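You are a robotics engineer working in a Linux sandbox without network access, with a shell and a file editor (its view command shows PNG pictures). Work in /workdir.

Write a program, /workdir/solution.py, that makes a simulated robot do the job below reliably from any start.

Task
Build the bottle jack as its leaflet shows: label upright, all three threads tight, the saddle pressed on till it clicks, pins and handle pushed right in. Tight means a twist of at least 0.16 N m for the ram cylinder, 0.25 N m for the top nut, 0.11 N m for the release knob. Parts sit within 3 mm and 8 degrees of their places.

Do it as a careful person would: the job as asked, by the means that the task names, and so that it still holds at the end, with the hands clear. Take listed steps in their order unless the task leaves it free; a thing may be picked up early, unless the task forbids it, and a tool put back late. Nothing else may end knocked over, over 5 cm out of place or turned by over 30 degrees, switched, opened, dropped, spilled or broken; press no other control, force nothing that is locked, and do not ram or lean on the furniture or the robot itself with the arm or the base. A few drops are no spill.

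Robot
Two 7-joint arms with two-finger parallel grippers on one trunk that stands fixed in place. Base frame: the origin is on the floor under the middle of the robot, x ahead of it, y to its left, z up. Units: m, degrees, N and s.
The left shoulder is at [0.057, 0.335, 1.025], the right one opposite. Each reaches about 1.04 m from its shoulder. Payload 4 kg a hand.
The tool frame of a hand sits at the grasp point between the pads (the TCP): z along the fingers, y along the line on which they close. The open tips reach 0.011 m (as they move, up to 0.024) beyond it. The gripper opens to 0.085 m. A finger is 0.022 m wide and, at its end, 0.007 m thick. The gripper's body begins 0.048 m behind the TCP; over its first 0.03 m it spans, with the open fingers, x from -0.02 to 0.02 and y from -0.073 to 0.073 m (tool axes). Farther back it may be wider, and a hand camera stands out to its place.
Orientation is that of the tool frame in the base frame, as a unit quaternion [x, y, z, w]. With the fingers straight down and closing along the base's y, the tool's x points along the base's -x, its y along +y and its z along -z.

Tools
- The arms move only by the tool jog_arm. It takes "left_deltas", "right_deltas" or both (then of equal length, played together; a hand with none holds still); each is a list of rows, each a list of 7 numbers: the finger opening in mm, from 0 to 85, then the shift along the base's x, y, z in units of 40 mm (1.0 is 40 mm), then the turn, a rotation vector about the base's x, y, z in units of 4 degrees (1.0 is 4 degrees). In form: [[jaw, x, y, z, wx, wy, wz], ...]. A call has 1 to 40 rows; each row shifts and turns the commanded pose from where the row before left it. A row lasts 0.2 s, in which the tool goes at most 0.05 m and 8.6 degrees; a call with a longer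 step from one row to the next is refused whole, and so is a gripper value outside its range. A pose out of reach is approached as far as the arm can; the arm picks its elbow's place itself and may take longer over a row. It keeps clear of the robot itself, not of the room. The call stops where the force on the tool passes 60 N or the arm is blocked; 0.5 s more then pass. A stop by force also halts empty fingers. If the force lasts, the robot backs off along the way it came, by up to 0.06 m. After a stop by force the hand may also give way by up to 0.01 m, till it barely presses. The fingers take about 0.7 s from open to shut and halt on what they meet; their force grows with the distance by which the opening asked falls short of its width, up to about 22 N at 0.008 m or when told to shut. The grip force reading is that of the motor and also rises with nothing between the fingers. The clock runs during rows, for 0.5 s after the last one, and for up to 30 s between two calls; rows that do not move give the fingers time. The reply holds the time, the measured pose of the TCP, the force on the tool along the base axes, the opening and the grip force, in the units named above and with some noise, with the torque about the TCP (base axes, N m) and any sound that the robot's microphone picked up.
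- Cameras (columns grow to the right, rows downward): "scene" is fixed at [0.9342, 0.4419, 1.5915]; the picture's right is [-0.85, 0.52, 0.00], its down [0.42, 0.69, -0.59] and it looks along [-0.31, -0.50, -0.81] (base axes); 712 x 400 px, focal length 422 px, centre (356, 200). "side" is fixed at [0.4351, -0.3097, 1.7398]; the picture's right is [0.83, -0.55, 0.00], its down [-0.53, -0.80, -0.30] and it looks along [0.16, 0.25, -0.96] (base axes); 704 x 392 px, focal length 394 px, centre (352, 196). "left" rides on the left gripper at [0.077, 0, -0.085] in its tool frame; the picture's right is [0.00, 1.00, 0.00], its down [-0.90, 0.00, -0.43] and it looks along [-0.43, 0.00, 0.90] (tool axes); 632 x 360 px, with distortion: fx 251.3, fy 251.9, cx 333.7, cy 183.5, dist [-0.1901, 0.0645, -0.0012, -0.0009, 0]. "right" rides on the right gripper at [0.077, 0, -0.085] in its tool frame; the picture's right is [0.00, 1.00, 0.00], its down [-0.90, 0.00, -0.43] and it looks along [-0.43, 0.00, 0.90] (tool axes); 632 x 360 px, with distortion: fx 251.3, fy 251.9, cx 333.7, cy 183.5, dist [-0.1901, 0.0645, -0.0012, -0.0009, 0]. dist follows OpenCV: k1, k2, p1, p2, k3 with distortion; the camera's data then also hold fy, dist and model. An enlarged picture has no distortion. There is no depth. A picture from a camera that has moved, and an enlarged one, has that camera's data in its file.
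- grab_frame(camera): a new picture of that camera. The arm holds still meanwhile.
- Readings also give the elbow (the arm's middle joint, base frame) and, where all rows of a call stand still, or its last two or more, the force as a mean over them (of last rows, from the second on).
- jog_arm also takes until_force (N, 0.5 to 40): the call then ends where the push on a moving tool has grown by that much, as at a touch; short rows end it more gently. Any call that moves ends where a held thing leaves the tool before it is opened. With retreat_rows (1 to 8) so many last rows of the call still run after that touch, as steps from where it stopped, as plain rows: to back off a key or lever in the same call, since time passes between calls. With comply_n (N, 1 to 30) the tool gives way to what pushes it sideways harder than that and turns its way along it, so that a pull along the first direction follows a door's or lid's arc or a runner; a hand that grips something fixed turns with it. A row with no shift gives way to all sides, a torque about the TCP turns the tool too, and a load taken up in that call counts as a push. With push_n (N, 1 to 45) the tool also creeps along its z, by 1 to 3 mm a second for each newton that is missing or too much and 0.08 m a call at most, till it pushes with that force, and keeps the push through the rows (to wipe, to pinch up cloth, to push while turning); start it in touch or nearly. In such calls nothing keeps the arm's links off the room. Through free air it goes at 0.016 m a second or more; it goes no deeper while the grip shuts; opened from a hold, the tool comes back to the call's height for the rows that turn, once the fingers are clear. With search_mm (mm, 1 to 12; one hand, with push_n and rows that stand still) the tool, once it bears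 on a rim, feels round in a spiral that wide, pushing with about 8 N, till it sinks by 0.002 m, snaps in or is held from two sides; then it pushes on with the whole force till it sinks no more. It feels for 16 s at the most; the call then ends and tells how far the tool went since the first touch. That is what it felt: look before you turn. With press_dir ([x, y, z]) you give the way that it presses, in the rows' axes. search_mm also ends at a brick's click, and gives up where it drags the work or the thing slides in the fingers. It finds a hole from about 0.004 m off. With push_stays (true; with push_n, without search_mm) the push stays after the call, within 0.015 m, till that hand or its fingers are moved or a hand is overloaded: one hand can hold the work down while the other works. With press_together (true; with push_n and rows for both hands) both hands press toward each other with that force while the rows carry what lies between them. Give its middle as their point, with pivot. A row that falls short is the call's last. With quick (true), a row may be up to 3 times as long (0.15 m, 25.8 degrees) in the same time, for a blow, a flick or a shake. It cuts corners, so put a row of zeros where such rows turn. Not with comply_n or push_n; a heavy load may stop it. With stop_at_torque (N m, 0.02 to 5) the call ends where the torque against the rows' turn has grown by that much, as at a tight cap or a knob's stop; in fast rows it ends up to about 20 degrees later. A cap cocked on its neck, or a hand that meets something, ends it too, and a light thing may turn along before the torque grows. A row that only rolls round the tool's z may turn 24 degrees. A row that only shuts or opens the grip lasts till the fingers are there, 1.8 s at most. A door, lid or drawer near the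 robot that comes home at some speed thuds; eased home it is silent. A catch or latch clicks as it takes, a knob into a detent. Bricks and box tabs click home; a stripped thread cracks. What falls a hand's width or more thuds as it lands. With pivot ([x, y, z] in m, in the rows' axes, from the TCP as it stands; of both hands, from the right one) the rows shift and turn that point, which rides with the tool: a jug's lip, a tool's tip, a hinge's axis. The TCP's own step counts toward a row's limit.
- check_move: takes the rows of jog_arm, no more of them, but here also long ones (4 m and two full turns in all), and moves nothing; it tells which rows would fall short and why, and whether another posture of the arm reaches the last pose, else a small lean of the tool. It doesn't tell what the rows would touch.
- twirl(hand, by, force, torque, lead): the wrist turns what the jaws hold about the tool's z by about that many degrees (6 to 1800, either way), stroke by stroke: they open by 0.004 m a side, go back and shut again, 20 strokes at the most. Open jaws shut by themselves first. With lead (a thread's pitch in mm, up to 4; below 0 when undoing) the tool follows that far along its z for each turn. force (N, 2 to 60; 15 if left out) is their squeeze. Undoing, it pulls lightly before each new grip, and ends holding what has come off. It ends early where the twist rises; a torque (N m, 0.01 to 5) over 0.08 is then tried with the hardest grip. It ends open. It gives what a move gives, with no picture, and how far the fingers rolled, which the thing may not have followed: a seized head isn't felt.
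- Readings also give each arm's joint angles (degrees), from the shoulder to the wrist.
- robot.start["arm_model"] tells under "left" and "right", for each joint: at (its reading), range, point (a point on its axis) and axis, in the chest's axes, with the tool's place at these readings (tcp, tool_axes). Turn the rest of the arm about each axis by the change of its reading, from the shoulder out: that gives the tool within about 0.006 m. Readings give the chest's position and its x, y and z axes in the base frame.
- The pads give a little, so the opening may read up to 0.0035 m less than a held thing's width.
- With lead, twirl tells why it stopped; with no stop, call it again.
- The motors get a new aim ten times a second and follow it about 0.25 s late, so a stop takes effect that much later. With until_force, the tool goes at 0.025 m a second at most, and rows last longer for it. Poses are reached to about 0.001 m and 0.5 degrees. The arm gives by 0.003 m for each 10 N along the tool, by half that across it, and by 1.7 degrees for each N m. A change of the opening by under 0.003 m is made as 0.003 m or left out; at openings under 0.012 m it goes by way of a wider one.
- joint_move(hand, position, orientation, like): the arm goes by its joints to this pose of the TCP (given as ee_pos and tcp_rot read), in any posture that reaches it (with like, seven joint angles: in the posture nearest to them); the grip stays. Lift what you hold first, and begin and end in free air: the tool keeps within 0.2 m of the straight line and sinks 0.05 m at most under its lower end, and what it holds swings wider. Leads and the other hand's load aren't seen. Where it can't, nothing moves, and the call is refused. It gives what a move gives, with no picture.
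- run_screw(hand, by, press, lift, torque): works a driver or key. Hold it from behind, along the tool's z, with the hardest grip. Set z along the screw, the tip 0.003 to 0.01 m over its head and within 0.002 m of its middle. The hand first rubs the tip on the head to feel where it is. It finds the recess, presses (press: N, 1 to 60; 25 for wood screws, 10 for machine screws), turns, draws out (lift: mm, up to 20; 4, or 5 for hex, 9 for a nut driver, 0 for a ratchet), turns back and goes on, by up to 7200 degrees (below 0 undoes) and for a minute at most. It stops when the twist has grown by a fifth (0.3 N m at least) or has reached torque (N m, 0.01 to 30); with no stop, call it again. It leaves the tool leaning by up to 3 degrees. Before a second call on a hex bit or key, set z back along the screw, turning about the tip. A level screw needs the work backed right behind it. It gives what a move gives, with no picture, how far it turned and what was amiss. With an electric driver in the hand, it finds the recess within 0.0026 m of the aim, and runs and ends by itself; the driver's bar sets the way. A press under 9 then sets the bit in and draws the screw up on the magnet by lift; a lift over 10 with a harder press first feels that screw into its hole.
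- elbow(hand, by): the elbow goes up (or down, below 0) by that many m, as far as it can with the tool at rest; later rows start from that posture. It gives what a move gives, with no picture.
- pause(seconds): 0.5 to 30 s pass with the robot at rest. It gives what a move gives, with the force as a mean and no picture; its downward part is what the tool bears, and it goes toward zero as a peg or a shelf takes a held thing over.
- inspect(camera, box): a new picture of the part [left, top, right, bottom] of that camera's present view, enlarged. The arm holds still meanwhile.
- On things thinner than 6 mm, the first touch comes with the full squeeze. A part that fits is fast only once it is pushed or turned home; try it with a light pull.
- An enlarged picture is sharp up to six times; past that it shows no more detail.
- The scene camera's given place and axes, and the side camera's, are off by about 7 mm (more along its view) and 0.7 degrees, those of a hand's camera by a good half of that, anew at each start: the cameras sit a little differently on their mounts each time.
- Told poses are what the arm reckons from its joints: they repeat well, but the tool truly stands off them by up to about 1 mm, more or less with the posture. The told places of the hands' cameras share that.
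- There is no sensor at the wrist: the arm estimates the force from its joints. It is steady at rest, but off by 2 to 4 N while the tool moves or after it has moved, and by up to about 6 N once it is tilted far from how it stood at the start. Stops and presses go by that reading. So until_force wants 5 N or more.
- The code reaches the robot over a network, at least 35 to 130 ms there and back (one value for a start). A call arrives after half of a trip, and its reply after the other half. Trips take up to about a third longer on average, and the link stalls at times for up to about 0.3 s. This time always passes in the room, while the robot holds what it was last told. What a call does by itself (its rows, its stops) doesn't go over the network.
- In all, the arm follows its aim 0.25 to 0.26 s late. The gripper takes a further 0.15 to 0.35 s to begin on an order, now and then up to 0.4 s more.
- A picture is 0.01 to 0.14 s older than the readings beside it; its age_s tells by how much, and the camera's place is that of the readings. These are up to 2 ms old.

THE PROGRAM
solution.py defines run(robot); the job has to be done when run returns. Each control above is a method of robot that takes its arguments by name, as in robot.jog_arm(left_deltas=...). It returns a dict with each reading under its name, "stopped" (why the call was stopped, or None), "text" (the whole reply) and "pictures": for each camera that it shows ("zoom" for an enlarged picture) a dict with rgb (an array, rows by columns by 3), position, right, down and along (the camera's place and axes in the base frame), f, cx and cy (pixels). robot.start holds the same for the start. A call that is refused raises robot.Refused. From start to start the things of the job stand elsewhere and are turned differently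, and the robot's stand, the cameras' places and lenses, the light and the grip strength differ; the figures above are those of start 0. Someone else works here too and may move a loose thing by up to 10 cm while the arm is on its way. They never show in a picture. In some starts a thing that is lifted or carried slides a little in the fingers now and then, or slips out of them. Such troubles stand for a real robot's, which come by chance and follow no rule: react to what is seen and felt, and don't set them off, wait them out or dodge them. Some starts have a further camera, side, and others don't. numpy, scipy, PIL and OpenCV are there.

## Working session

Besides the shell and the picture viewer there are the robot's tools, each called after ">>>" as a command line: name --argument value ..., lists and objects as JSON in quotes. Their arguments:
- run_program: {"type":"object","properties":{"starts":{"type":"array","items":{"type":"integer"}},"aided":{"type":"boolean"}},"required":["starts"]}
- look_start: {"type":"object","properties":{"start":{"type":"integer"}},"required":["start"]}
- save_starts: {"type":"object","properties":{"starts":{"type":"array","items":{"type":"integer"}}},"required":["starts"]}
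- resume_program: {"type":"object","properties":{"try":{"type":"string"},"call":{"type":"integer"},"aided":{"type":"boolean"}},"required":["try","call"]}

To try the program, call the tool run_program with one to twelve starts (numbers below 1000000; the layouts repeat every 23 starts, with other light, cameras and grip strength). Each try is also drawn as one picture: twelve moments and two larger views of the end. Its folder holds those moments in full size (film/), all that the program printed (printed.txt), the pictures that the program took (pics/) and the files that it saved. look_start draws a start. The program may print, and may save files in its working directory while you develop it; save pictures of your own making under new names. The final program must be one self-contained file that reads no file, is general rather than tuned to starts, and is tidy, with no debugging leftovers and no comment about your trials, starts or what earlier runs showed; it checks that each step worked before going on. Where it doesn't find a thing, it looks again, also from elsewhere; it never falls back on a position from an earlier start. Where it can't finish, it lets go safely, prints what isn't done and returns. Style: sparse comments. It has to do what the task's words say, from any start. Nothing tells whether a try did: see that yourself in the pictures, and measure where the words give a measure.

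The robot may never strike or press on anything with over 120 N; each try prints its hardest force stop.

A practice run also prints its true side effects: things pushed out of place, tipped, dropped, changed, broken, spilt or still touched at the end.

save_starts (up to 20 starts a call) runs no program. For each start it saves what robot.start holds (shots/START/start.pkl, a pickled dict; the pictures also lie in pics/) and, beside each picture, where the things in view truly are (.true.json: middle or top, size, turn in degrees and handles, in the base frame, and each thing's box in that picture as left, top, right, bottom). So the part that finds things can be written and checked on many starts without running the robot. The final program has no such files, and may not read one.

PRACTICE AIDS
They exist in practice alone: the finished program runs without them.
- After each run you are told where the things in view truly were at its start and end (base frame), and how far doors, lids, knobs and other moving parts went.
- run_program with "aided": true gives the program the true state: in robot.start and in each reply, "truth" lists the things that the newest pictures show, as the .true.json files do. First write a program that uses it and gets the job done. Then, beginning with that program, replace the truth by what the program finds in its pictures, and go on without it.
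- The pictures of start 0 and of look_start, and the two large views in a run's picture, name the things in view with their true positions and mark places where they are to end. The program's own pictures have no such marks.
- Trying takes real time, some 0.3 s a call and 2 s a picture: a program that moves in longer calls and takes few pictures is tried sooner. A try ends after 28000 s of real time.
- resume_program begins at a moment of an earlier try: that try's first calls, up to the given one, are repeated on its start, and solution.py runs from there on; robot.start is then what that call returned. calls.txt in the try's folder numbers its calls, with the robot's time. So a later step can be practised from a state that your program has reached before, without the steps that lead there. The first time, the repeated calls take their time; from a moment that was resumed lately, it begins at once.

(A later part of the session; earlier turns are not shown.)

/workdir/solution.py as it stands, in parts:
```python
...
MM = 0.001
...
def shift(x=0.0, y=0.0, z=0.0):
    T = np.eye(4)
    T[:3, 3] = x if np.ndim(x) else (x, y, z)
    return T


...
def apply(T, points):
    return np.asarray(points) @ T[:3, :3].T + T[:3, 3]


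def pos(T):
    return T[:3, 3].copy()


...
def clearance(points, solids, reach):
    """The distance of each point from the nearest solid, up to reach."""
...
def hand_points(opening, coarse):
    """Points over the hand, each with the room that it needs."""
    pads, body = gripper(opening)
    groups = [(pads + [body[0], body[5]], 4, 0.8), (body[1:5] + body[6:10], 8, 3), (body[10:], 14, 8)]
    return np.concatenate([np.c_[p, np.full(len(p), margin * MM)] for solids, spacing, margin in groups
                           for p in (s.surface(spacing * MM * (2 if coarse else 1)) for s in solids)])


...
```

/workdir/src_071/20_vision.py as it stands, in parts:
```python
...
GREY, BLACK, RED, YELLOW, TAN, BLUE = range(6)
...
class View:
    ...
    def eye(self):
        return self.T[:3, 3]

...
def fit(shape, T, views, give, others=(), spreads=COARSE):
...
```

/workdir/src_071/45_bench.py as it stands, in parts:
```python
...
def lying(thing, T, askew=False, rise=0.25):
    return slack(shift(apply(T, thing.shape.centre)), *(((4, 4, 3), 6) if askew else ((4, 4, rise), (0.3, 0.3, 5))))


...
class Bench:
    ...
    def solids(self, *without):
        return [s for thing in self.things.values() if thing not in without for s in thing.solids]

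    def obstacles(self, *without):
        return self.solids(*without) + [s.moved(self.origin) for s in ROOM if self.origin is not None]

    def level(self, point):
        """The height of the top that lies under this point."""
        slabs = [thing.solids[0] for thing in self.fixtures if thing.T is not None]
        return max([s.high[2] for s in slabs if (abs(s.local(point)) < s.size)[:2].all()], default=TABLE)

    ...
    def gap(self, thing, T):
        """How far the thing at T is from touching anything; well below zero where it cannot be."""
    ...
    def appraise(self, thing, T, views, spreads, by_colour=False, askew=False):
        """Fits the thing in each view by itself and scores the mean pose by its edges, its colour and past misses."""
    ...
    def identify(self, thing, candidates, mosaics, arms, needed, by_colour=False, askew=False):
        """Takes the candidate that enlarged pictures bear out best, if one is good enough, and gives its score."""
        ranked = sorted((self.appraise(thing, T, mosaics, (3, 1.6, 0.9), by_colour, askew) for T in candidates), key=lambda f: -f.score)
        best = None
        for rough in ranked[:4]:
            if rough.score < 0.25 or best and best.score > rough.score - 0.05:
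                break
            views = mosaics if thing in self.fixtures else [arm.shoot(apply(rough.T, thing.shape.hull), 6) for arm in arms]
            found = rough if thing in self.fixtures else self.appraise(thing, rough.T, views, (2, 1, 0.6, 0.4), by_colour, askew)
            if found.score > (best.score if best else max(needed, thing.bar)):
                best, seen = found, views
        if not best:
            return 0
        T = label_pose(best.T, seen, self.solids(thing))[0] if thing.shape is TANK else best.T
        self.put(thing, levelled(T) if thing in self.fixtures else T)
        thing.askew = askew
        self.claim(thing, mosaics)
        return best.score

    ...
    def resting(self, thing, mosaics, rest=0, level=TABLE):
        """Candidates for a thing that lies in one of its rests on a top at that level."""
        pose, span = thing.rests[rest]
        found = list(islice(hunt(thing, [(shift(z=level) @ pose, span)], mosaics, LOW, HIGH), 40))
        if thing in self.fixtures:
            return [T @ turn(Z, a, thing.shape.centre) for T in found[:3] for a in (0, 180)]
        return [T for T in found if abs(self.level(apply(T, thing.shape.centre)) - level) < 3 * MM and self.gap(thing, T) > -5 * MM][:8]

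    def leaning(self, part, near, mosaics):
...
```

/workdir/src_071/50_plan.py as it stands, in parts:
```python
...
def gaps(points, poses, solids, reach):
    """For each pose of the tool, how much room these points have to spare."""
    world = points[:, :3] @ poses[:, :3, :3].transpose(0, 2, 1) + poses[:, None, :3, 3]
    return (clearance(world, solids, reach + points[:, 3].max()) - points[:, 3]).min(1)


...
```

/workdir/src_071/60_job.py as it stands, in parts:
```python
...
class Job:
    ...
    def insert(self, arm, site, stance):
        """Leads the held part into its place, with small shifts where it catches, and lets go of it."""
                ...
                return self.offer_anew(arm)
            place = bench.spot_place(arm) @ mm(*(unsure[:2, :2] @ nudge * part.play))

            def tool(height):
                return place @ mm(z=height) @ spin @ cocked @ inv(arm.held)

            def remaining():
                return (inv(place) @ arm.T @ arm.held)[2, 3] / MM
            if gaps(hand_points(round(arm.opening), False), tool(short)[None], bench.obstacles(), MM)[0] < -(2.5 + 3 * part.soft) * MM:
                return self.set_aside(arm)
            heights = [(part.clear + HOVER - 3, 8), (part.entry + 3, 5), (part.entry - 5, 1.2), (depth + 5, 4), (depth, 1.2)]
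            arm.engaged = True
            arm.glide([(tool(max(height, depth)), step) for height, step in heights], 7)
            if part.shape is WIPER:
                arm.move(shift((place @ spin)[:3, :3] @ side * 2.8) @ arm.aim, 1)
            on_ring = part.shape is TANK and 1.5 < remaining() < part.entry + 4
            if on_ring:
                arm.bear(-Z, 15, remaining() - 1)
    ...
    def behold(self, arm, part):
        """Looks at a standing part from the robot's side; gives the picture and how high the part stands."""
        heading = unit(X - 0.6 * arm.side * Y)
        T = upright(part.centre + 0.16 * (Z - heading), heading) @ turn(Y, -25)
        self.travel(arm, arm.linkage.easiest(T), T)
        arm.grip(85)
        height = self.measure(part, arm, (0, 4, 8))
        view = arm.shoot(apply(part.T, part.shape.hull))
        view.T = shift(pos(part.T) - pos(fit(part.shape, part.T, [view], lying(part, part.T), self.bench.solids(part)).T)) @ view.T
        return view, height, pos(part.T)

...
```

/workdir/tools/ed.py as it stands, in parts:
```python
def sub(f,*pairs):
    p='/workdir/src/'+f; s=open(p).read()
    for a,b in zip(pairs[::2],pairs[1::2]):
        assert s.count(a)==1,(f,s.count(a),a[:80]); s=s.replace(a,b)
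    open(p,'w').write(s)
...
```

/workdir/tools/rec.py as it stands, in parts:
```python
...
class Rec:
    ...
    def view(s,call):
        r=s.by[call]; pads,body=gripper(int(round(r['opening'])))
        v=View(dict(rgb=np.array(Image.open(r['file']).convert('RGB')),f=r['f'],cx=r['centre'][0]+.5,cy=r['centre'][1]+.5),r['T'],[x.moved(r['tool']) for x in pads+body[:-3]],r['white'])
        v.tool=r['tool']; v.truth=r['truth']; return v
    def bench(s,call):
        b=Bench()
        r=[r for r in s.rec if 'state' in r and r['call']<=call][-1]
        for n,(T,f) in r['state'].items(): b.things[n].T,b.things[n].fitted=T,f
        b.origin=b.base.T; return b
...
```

```bash
cd /workdir && cat src/20_vision.py
```

```text
# ---------------------------------------------------------------- pictures

GREY, BLACK, RED, YELLOW, TAN, BLUE = range(6)


def direction(normals):
    return np.round(np.arctan2(normals[:, 1], normals[:, 0]) * 12 / np.pi).astype(int) % 12


def camera_pose(picture):
    return frame(picture["position"], picture["down"], picture["along"])


class View:
    """An undistorted picture with its camera's pose and the solids that stand in its way."""

    def __init__(self, picture, T, screens=(), white=None):
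        self.rgb, self.white = picture["rgb"], white
        self.f, self.centre = picture["f"], np.array([picture["cx"], picture["cy"]]) - 0.5
        self.T, self.screens = T, list(screens)
        self.size = np.array(self.rgb.shape[1::-1])
        self.blank = np.zeros(self.rgb.shape[:2], bool)
        self.levels, self.stacks, self.masks = {}, {}, {}

    @property
    def eye(self):
        return self.T[:3, 3]

    def project(self, points):
        c = (points - self.eye) @ self.T[:3, :3]
        depth = np.maximum(c[..., 2], 0.01)
        return c[..., :2] / depth[..., None] * self.f + self.centre, depth

    def inside(self, uv, border=3):
        column, row = np.clip(uv, 0, self.size - 1).astype(int).T
        return ((uv > border) & (uv < self.size - 1 - border)).all(-1) & ~self.blank[row, column]

    def colours(self, points):
        uv = self.project(points)[0].astype(np.float32).reshape(len(points), -1, 2)
        rgb = cv2.remap(self.rgb, uv, None, cv2.INTER_LINEAR, borderMode=cv2.BORDER_REPLICATE)
        return rgb.reshape(points.shape).astype(float)

    def tints(self, colours, black=0.75):
        r, g, b = np.moveaxis((colours + 10.0) / self.white, -1, 0)
        return np.select([r > 1.6 * g, g > 1.58 * b, r > 1.45 * b, b > 1.35 * r, g < black], [RED, YELLOW, TAN, BLUE, BLACK], GREY)

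    def tinted(self, thing, T, others, black=0.75):
        """For each point that shows of the thing at T, whether it has one of the thing's colours."""
        skin, own = apply(T, thing.skin), [] if thing.soft else thing.shape.placed(T)
        shows = self.inside(self.project(skin)[0]) & ~hidden(skin, self.eye, own + self.screens + others)
        return list(np.isin(self.tints(self.colours(skin[shows]), black), thing.tints)) if shows.any() else []

    def neutral(self):
        pixels = self.rgb[::4, ::4][~self.blank[::4, ::4]] + 10.0
        order = np.argsort(pixels[:, 0] / pixels[:, 2])
        return np.median(pixels[order[len(order) // 10:len(order) // 3]], axis=0)

    def slopes(self, level):
        """Slopes of log brightness in each colour at half size per level, in units of the picture's grain."""
        if level not in self.levels:
            image = self.rgb.astype(np.float32)
            for _ in range(level):
                image = cv2.pyrDown(image)
            image = np.log(cv2.GaussianBlur(image, (0, 0), 0.6 if level else 1.0) + 30)
            gx, gy = (cv2.Sobel(image, cv2.CV_32F, k, 1 - k, scale=0.125) for k in (1, 0))
            grain = max(np.percentile(np.sqrt((gx * gx + gy * gy).sum(2)), 35), 0.003)
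            self.levels[level] = gx / grain, gy / grain
        return self.levels[level]

    def keep_shared(self, other):
        """Drops the edges that another picture of the same size does not have in the same place."""
        for level in range(4):
            own, theirs = np.array(self.slopes(level)), np.array(other.slopes(level))
            self.levels[level] = np.where((own ** 2).sum((0, 3), keepdims=True) < (theirs ** 2).sum((0, 3), keepdims=True), own, theirs)

    def unseen(self, level):
        return np.pad(self.blank[::2 ** level, ::2 ** level], 1, constant_values=True)

    def outlines(self, level):
        """For each of twelve directions, how much an edge stands out near each pixel."""
        if level not in self.stacks:
            gx, gy = self.slopes(level)
            xx, xy, yy = (gx * gx).sum(2), (gx * gy).sum(2), (gy * gy).sum(2)
            layers = []
            for a in np.radians(np.arange(0, 180, 15)):
                across = np.maximum(xx * np.cos(a) ** 2 + xy * np.sin(2 * a) + yy * np.sin(a) ** 2, 0)
                clean = np.maximum(np.sqrt(across) - 1.5 * np.sqrt(np.maximum(xx + yy - across, 0)), 0) ** 2
                near = cv2.dilate((clean / (clean + 9)).astype(np.float32), np.ones((3, 3)))
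                layers.append(np.pad(near - 0.7 * cv2.GaussianBlur(near, (0, 0), 6), 1))
            self.stacks[level] = np.where(self.unseen(level), np.float32(0.15), layers)
        return self.stacks[level]

    def patches(self, tints, level):
        """Where one of these colours is near, on the same grid as the outlines."""
        if (tints, level) not in self.masks:
            mask = np.isin(self.tints(self.rgb), tints).astype(np.float32)
            for _ in range(level):
                mask = cv2.pyrDown(mask)
            self.masks[tints, level] = np.maximum(np.pad(cv2.dilate(mask, np.ones((3, 3))), 1), self.unseen(level))[None]
        return self.masks[tints, level]

    def claim(self, shape, T, others):
        """Takes the edges of a known thing out of the search for the others."""
        uv, normal, _, _, inside = self.lay(T, shape.seen(T, self.eye, others))
        stack = self.outlines(1)
        layers, (columns, rows) = direction(normal[inside]), np.round(uv[inside] / 2).astype(int).T + 1
        for k, i, j in product((-1, 0, 1), range(-2, 3), range(-2, 3)):
            stack[(layers + k) % 12, rows + i, columns + j] = 0

    def lay(self, T, edges):
        """Where the edges fall in the picture: points, normals, depths and weights, and which fall inside."""
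        at = apply(T, edges.at)
        uv, depth = self.project(at)
        tangent = self.project(at + edges.along @ T[:3, :3].T * 1e-4)[0] - uv
        foreshortening = np.minimum(np.linalg.norm(tangent, axis=1) * depth / self.f / 1e-4, 1)
        normal = unit(tangent)[:, ::-1] * (1, -1)
        return uv, normal, depth, edges.weight * foreshortening, self.inside(uv) & (depth > 0.02)

    def search(self, uv, normal, spread):
        """The offset along each normal to the edge that the picture shows near it, and how sure that is."""
        level = int(np.clip(np.log2(max(spread, 1) / 1.8), 0, 3))
        scale = 2 ** level
        spread = max(spread / scale, 1.1)
        steps = np.arange(-int(2.5 * spread) - 2, int(2.5 * spread) + 3)
        line = uv[:, None] / scale + normal[:, None] * steps[:, None]
        tangent = (normal[:, ::-1] * (1, -1))[:, None]
        gx, gy = (sum(cv2.remap(g, (line + k * tangent).astype(np.float32), None, cv2.INTER_LINEAR)
                      for k in (-1.5, 0, 1.5)) / 3 for g in self.slopes(level))
        nx, ny = normal[:, None, None, 0], normal[:, None, None, 1]
        across = np.linalg.norm(gx * nx + gy * ny, axis=2)
        lengthwise = np.linalg.norm(gy * nx - gx * ny, axis=2)[:, 1:-1]
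        a, b, c = across[:, :-2], across[:, 1:-1], across[:, 2:]
        offset = steps[1:-1] + np.clip(0.5 * (c - a) / np.maximum(2 * b - a - c, 1e-6), -0.5, 0.5)
        clean = np.maximum(b - 1.5 * lengthwise, 0) * (b >= a) * (b > c)
        strength = clean ** 2 / (clean ** 2 + 9)
        near = strength * np.exp(-0.5 * (offset / spread) ** 2)
        pull = near * np.sqrt(clean)
        return scale * (pull * offset).sum(1) / (pull.sum(1) + 1e-9), near.max(1)


Fit = namedtuple("Fit", "T score length")
COARSE = (4, 2.5, 1.5, 0.8, 0.45, 0.3)
FINE = (1.5, 0.8, 0.45, 0.3)


def match(view, T, edges, spread):
    """For each edge sample: how a small motion of the shape shifts it, how far off it is, its weight and sureness.
    The last column of the motion is a swelling of the whole outline."""
    uv, normal, depth, weight, inside = view.lay(T, edges)
    if inside.sum() < 4:
        return np.zeros((0, 7)), np.zeros(0), np.zeros(0), np.zeros(0)
    uv, normal, depth, weight, at = (a[inside] for a in (uv, normal, depth, weight, edges.at))
    offset, sure = view.search(uv, normal, spread * view.f / np.median(depth))
    pull = np.c_[normal, -(normal * (uv - view.centre)).sum(1) / view.f] @ view.T[:3, :3].T @ T[:3, :3]
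    swell = (normal * (uv - uv.mean(0))).sum(1)
    return np.c_[pull, np.cross(at, pull), unit(swell) * len(swell) ** 0.5], offset * depth / view.f, weight, sure


def solve(measure, T, give, spreads, swell=0.25):
    """Moves T, held to its start by give, till the matches that measure(T, spread) lists agree.
    The outline may look swell mm too large or small, so its size says little about its distance."""
    start, spring = T, give @ adjoint(T)
    stiffness = block_diag(spring.T @ spring, (swell * MM) ** -2)
    for spread in np.repeat(spreads, 3) * MM:
        J, off, weight, sure = map(np.concatenate, zip(*measure(T, spread)))
        w = weight * sure / (6 * MM * spread ** 2)
        H = J.T @ (J * w[:, None]) + stiffness
        T = T @ from_twist(np.linalg.solve(H, J.T @ (w * off) - stiffness[:, :6] @ twist_of(inv(start) @ T))[:6])
    overall, floor = weight @ sure / (weight.sum() + 5 * MM), np.eye(3) * (0.02 * weight.sum() + MM)
    found, expected = (J[:, :3].T @ (J[:, :3] * w[:, None]) for w in (weight * sure, weight))
    weakest = np.linalg.eigvals(np.linalg.solve(expected + floor, found + overall * floor)).real.min()
    return Fit(T, float(overall + weakest) / 2, float(weight.sum()))


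def fit(shape, T, views, give, others=(), spreads=COARSE):
    shown = {}

    def measure(T, spread):
        if spread not in shown:
            shown[spread] = [shape.seen(T, v.eye, [*v.screens, *others], 600) for v in views]
        return [match(v, T, edges, spread) for v, edges in zip(views, shown[spread])]
    return solve(measure, T, give, spreads)


def mosaic(views, low, high, level, pixel=0.8 * MM):
    """Joins pictures taken from one spot into one that looks straight down on the area from low to high."""
    eye = views[0].eye
    grid = np.stack(np.meshgrid(np.arange(high[1], low[1], -pixel), np.arange(high[0], low[0], -pixel)), -1)
    points = np.dstack([grid[..., ::-1], np.full(grid.shape[:2], level)]).astype(np.float32)
    total, weights = np.zeros(points.shape, np.float32), np.zeros(points.shape[:2], np.float32)
    for view in views:
        uv = view.project(points)[0].astype(np.float32)
        weight = np.clip(np.minimum(uv, view.size - 1 - uv).min(2), 0, 40) ** 2 * view.f ** 2
        total += cv2.remap(view.rgb, uv, None, cv2.INTER_LINEAR) * weight[..., None]
        weights += weight
    picture = {"rgb": (total / np.maximum(weights, 1e-9)[..., None]).astype(np.uint8), "f": (eye[2] - level) / pixel,
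               "cx": (high[1] - eye[1]) / pixel + 0.5, "cy": (high[0] - eye[0]) / pixel + 0.5}
    view = View(picture, frame(eye, -X, -Z), views[0].screens)
    screened = hidden(points.reshape(-1, 3), eye, view.screens).reshape(weights.shape)
    view.blank = cv2.dilate((screened | (weights == 0)).astype(np.uint8), np.ones((11, 11))) > 0
    return view


def vote(thing, T, view, xs, ys, level):
    """How well the edges and colours of a mosaic bear out the thing at T, shifted by each of xs and each of ys."""
    def gather(stack, layers, uv, depth):
        rows, columns = (np.clip(np.round((uv[:, [k]] - np.outer(view.f / depth, steps)) / 2 ** level) + 1, 0, size - 1).astype(int)
                         for k, steps, size in zip((1, 0), (xs, ys), stack.shape[1:]))
        return stack.take(((layers * stack.shape[1] + rows) * stack.shape[2])[:, :, None] + columns[:, None])

    uv, normal, depth, weight, _ = view.lay(T, thing.shape.seen(T, view.eye, count=72))
    edges = np.tensordot(weight / (weight.sum() + 1e-9), gather(view.outlines(level), direction(normal)[:, None], uv, depth), 1)
    skin = view.project(apply(T, thing.skin[::len(thing.skin) // 16 + 1]))
    return edges * np.minimum(0.3 + gather(view.patches(thing.tints, level), 0, *skin).mean(0), 1)


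def hunt(thing, rests, views, low, high, lifts=(0,)):
    """Yields the likeliest poses of the thing between low and high first.
    Each rest is a pose, which may lie higher or lower by the lifts, and how far to turn it."""
    shape, level = thing.shape, 2 if thing.shape.radius > 0.1 else 1
    step, found, best = 1.2 * MM * 2 ** level, [], []
    cells = np.ceil((np.array(high) - low) / (0.35 if level == 2 else 0.19)).astype(int)
    xs, ys = (np.array_split(np.arange(a, b, step), n) for a, b, n in zip(low, high, cells))

    def lifted(votes, eye, height, lift):
        rows, columns = (np.round(((v - e) / (1 - lift / (eye[2] - height)) + e - v[0]) / step).astype(int) for v, e in zip((x, y), eye))
        return votes.take(rows, 0, mode="clip").take(columns, 1, mode="clip")

    for rest, span in rests:
        width, height = np.linalg.norm(apply(rest, shape.hull)[:, :2], axis=1).max(), apply(rest, shape.centre)[2]
        for yaw in np.linspace(0, span, int(np.radians(span) * width / (2 * step)) + 1, endpoint=False):
            for x, y in product(xs, ys):
                T = shift(x.mean(), y.mean()) @ turn(Z, yaw) @ rest
                maps = [vote(thing, T, view, x - x.mean(), y - y.mean(), level) for view in views]
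                votes = np.array([sum(lifted(m, view.eye, height, lift) for m, view in zip(maps, views)) for lift in lifts])
                for _ in range(2):
                    k, i, j = np.unravel_index(votes.argmax(), votes.shape)
                    found.append((votes[k, i, j], shift(x[i] - x.mean(), y[j] - y.mean(), lifts[k]) @ T))
                    votes[:, max(i - 5, 0):i + 6, max(j - 5, 0):j + 6] = -1
    for _, T in sorted(found, key=lambda f: -f[0])[:600]:
        if all(norm(apply(T - B, shape.centre)) > 12 * MM or apart(T, B)[1] > 20 for B in best):
            best.append(T)
            yield T
```

```bash
cd /workdir && cat src/50_plan.py; cat tools/ed.py
```

```text
# ---------------------------------------------------------------- planning

BACK = 40
HOVER = 12
Stance = namedtuple("Stance", "cost arm hold tool look postures")


def gaps(points, poses, solids, reach):
    """For each pose of the tool, how much room these points have to spare."""
    world = points[:, :3] @ poses[:, :3, :3].transpose(0, 2, 1) + poses[:, None, :3, 3]
    return (clearance(world, solids, reach + points[:, 3].max()) - points[:, 3]).min(1)


class Site:
    """A pose T at which to take hold of a part or let go of it, over a top at level, with the way out for the part.
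    The target of a site on the jack is the point that the hand's camera has to see past the part."""

    def __init__(self, part, T, out, level, solids, toll=0.0, target=None, grips=None, sweep=0, lean=EYE):
        self.part, self.T, self.out, self.level, self.solids, self.toll = part, T @ lean, out, level, solids, toll
        self.target, self.grips, self.sweep, self.lean = target, grips or part.grips, sweep, lean
        self.estimates, self.stances = {}, {}

    def estimate(self, arm):
        """The cost of each hold at each spin, going by tilt, reach, balance and the top alone."""
        if arm not in self.estimates:
            grips, linkage = self.grips, arm.linkage
            tools = self.T @ grips.tools
            tilt = np.degrees(np.arccos(np.clip(-tools[..., 2, 2], -1, 1)))
            wrist = linkage.wrist(tools)
            reach = np.max([np.linalg.norm(wrist + way, axis=-1) for way in (0, self.out, -BACK * MM * tools[..., :3, 2])], 0)
            lever = ((grips.spots - self.part.middle) @ self.T[:3, :3].T * np.cross(tools[..., :3, 1], Z)).sum(-1)
            lever = np.abs(lever) / (self.part.overhang * MM) * self.out.any()
            cost = grips.costs + (tilt / 55) ** 2 + (np.maximum(reach - 0.68, 0) / 0.035) ** 3 + lever ** 2
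            cost += (np.maximum(-arm.side * wrist[..., 1] - 0.35, 0) / 0.15) ** 2
            ok = (tilt < 76) & (lever < 1.5)
            if self.target is not None:
                ok &= grips.fit_for_jack
                cost += 2 * np.maximum(tools[..., :3, 0] @ self.T[:3, 2], 0)
            elif self.out.any() and not self.part.soft:
                slant = np.abs(tools[..., 2, 1])
                ok &= slant < 0.6
                cost += 4 * slant + MAKESHIFT * (slant > 0.27)
            ok &= (reach < linkage.FARTHEST) & (np.linalg.norm(wrist, axis=-1) > linkage.NEAREST)
            corners, up = grips.corners[np.nonzero(ok)[1]], tools[ok][:, None, 2]
            ok[ok] = ((corners[..., :3] * up[..., :3]).sum(-1) + up[..., 3] - corners[..., 3]).min(1, initial=9) > self.level
            self.estimates[arm] = np.where(ok, cost, np.inf).astype(np.float32)
        return self.estimates[arm]

    def stance(self, arm, index):
        """The best way for that arm to take that hold here, with all obstacles and its joints' limits weighed."""
        if (arm, index) not in self.stances:
            costs, best = self.estimate(arm)[:, index], Stance(np.inf, *[None] * 5)
            for spin in np.argsort(costs):
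                if costs[spin] + 0.3 >= best.cost:
                    break
                found = self.weigh(arm, self.grips.holds[index], self.T @ self.grips.tools[spin, index], costs[spin])
                best = found if found and found.cost < best.cost else best
            self.stances[arm, index] = best
        return self.stances[arm, index]

    def weigh(self, arm, hold, tool, cost):
        near = [tool @ turn(Z, a) for a in np.linspace(0, self.sweep, 1 + abs(self.sweep) // 15)]
        near += [tool @ mm(z=-d) for d in (BACK / 2, BACK)]
        points = hand_points(round(hold.width + hold.gap), False)
        spare = gaps(points, np.array(near), self.solids, 6 * MM).min()
        shut = gaps(hand_points(round(hold.width), False), tool[None], self.solids, 6 * MM)[0]
        if spare < 0 or self.out.any() and shut < (-0.9 if self.part.soft else 0.5) * MM:
            return None
        look = self.lookout(hold, tool)
        away = [shift(self.out / 2) @ tool, shift(self.out) @ tool, look] if self.out.any() else []
        if away and gaps(hand_points(round(hold.width), True), np.array(away), self.solids, MM).min() < 0:
            return None
        postures, strain = arm.linkage.postures(np.array([near[-1], *near[:-2], *away]))
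        if len(postures):
            bones = arm.linkage.bones(arm.linkage.forward(postures.reshape(-1, 7))[1]).reshape(len(postures), -1, 3)
            apart_from = clearance(bones, arm.partner.bulk(arm.partner.home), 0.12) - 0.025
            free = np.min([clearance(bones, self.solids, 0.1), bones[..., 2] - TABLE, apart_from], (0, 2)) > 0.075
            postures, strain = postures[free], strain[free]
        if not len(postures) or arm.linkage.reach(look) > arm.linkage.FARTHEST:
            return None
        high = points[apply(tool, points[:, :3])[:, 2] > self.level + 9 * MM]
        crowding = max(1 - gaps(high, tool[None], self.solids, 6 * MM)[0] / (6 * MM), 0)
        return Stance(cost + crowding + strain.min() / 2, arm, hold, tool, look, postures[strain < strain.min() + 0.7])

    def lookout(self, hold, tool):
        """Where the hand waits with the part: at the end of the way out, or beside it so that the target shows."""
        hover = shift(self.out) @ tool
        if self.target is None:
            return hover
        axis = self.T[:3, 2]
        aside = unit(np.cross(axis, np.cross(axis, tool[:3, 0])))
        screens = [s.moved(hover) for s in gripper(round(hold.width))[0]] + self.part.shape.placed(shift(self.out) @ self.T)
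        offsets = np.r_[np.outer((0, 12, 24, 36), aside), np.outer((26, -26), np.cross(axis, aside))] * MM
        seen = ~hidden(self.target - offsets - aside * 3 * MM, pos(hover @ MOUNT), screens)
        free = clearance(apply(shift(self.out) @ self.T, self.part.shape.hull) + offsets[:, None], self.solids, 5 * MM).min(1) > 4 * MM
        return shift(offsets[(seen & free).argmax()]) @ hover

    def best(self, arms):
        """The best stance here over all holds."""
        choices = sorted((cost, k, index) for k, arm in enumerate(arms) for index, cost in enumerate(self.estimate(arm).min(0)))
        best = Stance(np.inf, *[None] * 5)
        for cost, k, index in choices:
            if cost + 0.3 >= best.cost:
                break
            best = min(best, self.stance(arms[k], index), key=lambda stance: stance.cost)
        return best


Move = namedtuple("Move", "total start end pick place")


def first_move(starts, stops, goals, arms):
    """The first move of the cheapest chain of up to three that takes a part from a start over stops to a goal."""
    sites = starts + stops + goals
    costs = np.array([[site.estimate(arm).min(0) + 0.5 for arm in arms] for site in sites])
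    shape, costs = costs.shape[1:], costs.reshape(len(sites), -1)
    tolls, known = np.array([site.toll for site in sites]), set()
    for _ in range(2500):
        at, legs, ends = np.where(np.arange(len(sites)) < len(starts), tolls, np.inf), [], []
        for _ in range(3 if stops else 1):
            taken = at[:, None] + costs
            given = taken.min(0) + costs
            at = given.min(1) + tolls
            legs.append((taken.argmin(0), given.argmin(1)))
            ends.append(at[-len(goals):].copy())
            at[:len(starts)] = at[-len(goals):] = np.inf
        last, goal = np.unravel_index(np.argmin(ends), np.shape(ends))
        if ends[last][goal] == np.inf:
            return None
        site, chain = len(sites) - len(goals) + goal, []
        for came, holds in legs[last::-1]:
            chain += [(site, holds[site]), (came[holds[site]], holds[site])]
            site = chain[-1][0]

        def stance(site, hold):
            k, index = np.unravel_index(hold, shape)
            return sites[site].stance(arms[k], index)
        fresh = [link for link in [chain[0], *chain[:0:-1]] if link not in known]
        if not fresh:
            return Move(ends[last][goal], sites[chain[-1][0]], sites[chain[-2][0]], stance(*chain[-1]), stance(*chain[-2]))
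        known.add(fresh[0])
        costs[fresh[0]] = stance(*fresh[0]).cost
    return None


def find_route(arm, targets, solids):
    """Postures that take the arm, and what it holds, to one of the target postures clear of everything."""
    linkage, points = arm.linkage, hand_points(round(arm.opening), True)
    if arm.load:
        points = np.r_[points, np.c_[apply(arm.held, arm.load.shape.hull[::3]), 0 * arm.load.shape.hull[::3, 0]]]
    solids = solids + [block(-700, 700, -900, 900, -100, 0, shift(0.9, 0, TABLE))]
    targets = sorted(targets, key=lambda q: np.abs(q - arm.q).max() + np.abs(q - arm.q).sum() / 3)

    start = linkage.bones(linkage.forward(arm.q)[1])
    berth, nearest = min(0.06, clearance(start, solids, 0.1).min() - 3 * MM), min(0.12, start[0, -1, 0] - 3 * MM)

    def passes(a, b, ends, spare, ramp):
        tools, joints, _ = linkage.forward(np.linspace(a, b, int(np.abs(b - a).max() / 2.5) + 2))
        gone = np.abs(tools[:, None] - ends)[..., :3, :].max(2) @ (0.04, 0.04, 0.04, 1)
        need = np.minimum((spare + ramp * gone).min(1), 25 * MM)
        bones = linkage.bones(joints)
        return ((linkage.reach(tools[1:]) < 0.733).all() and (bones[:, -1, 0] > nearest).all()
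                and clearance(bones, solids, 0.1).min() > berth and (gaps(points, tools, solids, 25 * MM) >= need).all())

    def lifted(q, rise, back):
        tool = linkage.forward(q)[0][0]
        inward = -unit(linkage.wrist(tool) * (1, 1, 0)) * (linkage.reach(tool) > 0.62)
        return linkage.raised(q, rise * unit(Z + inward / 3 - back * tool[:3, 2]))

    rng = np.random.default_rng(0)
    rises = [(0, 0), (0.06, 0), (0, 0.06), (0.06, 0.06), (0.12, 0.06), (0.06, 0.12), (0.14, 0.14), (0.22, 0.22)]
    for k, (first, second) in enumerate(rises + list(rng.uniform(0.03, 0.25, (60, 2)))):
        for q, back in product(targets[:2], (0, 4)):
            ends = linkage.forward([arm.q, q])[0]
            spare = gaps(points, ends, solids, 25 * MM)
            spare = np.minimum(spare * 0.6, (spare[0], 25 * MM)) - MM
            vias = [lifted(end, rise, back) for end, rise in ((arm.q, first), (q, second)) if rise]
            if k >= len(rises):
                vias.insert(1, lifted(np.mean(vias, axis=0) + rng.normal(0, 12, 7), 0.1, 0))
            if all(passes(a, b, ends, spare, 3 / (15 + k)) for a, b in zip([arm.q, *vias], [*vias, q])):
                return [*vias, q]
    return None
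def sub(f,*pairs):
    p='/workdir/src/'+f; s=open(p).read()
    for a,b in zip(pairs[::2],pairs[1::2]):
        assert s.count(a)==1,(f,s.count(a),a[:80]); s=s.replace(a,b)
    open(p,'w').write(s)
def between(f,a,b,new):
    p='/workdir/src/'+f; s=open(p).read(); assert s.count(a)==1,(f,s.count(a),a)
    i=s.index(a); j=s.index(b,i+1) if b else len(s); open(p,'w').write(s[:i]+new+s[j:])
```

```bash
cd /workdir && cat > /tmp/e.py <<'EOF'
import sys
sys.path.insert(0,'tools')
from ed import *
sub('20_vision.py',
"""        return np.select([r > 1.6 * g, g > 1.58 * b, r > 1.45 * b, b > 1.35 * r, g < black], [RED, YELLOW, TAN, BLUE, BLACK], GREY)
""",
"""        signs = {RED: r > 1.6 * g, YELLOW: g > 1.58 * b, TAN: r > 1.45 * b, BLUE: b > 1.35 * r, BLACK: g < black}
        return np.select(list(signs.values()), list(signs), GREY)
""",
"""            self.levels[level] = np.where((own ** 2).sum((0, 3), keepdims=True) < (theirs ** 2).sum((0, 3), keepdims=True), own, theirs)
""",
"""            weaker = (own ** 2).sum((0, 3), keepdims=True) < (theirs ** 2).sum((0, 3), keepdims=True)
            self.levels[level] = np.where(weaker, own, theirs)
""",
"""        rows, columns = (np.clip(np.round((uv[:, [k]] - np.outer(view.f / depth, steps)) / 2 ** level) + 1, 0, size - 1).astype(int)
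                         for k, steps, size in zip((1, 0), (xs, ys), stack.shape[1:]))
""",
"""        cells = (np.round((uv[:, [k]] - np.outer(view.f / depth, steps)) / 2 ** level) + 1 for k, steps in ((1, xs), (0, ys)))
        rows, columns = (np.clip(cell, 0, size - 1).astype(int) for cell, size in zip(cells, stack.shape[1:]))
""",
"""        rows, columns = (np.round(((v - e) / (1 - lift / (eye[2] - height)) + e - v[0]) / step).astype(int) for v, e in zip((x, y), eye))
""",
"""        nearer = 1 - lift / (eye[2] - height)
        rows, columns = (np.round(((v - e) / nearer + e - v[0]) / step).astype(int) for v, e in zip((x, y), eye))
""")
sub('45_bench.py',
"""        ranked = sorted((self.appraise(thing, T, mosaics, (3, 1.6, 0.9), by_colour, askew) for T in candidates), key=lambda f: -f.score)
        best = None
        for rough in ranked[:4]:
""",
"""        fits = [self.appraise(thing, T, mosaics, (3, 1.6, 0.9), by_colour, askew) for T in candidates]
        best = None
        for rough in sorted(fits, key=lambda f: -f.score)[:4]:
""",
"""        return [T for T in found if abs(self.level(apply(T, thing.shape.centre)) - level) < 3 * MM and self.gap(thing, T) > -5 * MM][:8]
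""",
"""        found = [T for T in found if abs(self.level(apply(T, thing.shape.centre)) - level) < 3 * MM]
        return [T for T in found if self.gap(thing, T) > -5 * MM][:8]
""")
sub('50_plan.py',
"""        free = clearance(apply(shift(self.out) @ self.T, self.part.shape.hull) + offsets[:, None], self.solids, 5 * MM).min(1) > 4 * MM
""",
"""        hulls = apply(shift(self.out) @ self.T, self.part.shape.hull) + offsets[:, None]
        free = clearance(hulls, self.solids, 5 * MM).min(1) > 4 * MM
""")
sub('60_job.py',
"""            if gaps(hand_points(round(arm.opening), False), tool(short)[None], bench.obstacles(), MM)[0] < -(2.5 + 3 * part.soft) * MM:
""",
"""            room = gaps(hand_points(round(arm.opening), False), tool(short)[None], bench.obstacles(), MM)[0]
            if room < -(2.5 + 3 * part.soft) * MM:
""",
"""        view.T = shift(pos(part.T) - pos(fit(part.shape, part.T, [view], lying(part, part.T), self.bench.solids(part)).T)) @ view.T
""",
"""        seen = fit(part.shape, part.T, [view], lying(part, part.T), self.bench.solids(part)).T
        view.T = shift(pos(part.T) - pos(seen)) @ view.T
""")
EOF
python3 /tmp/e.py && awk 'length>130 {print FILENAME": "FNR": "length}' src/[0-8]*.py; cat src/[0-8]*.py > solution.py && python3 -m py_compile solution.py && wc -l solution.py; export OMP_NUM_THREADS=1 OPENBLAS_NUM_THREADS=1; time python3 tools/surveytest.py 070_start58 2>&1 | tail -20
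```

```text
2164 solution.py
070_start58 43s []
real	0m45.370s
user	0m43.246s
sys	0m0.766s
```

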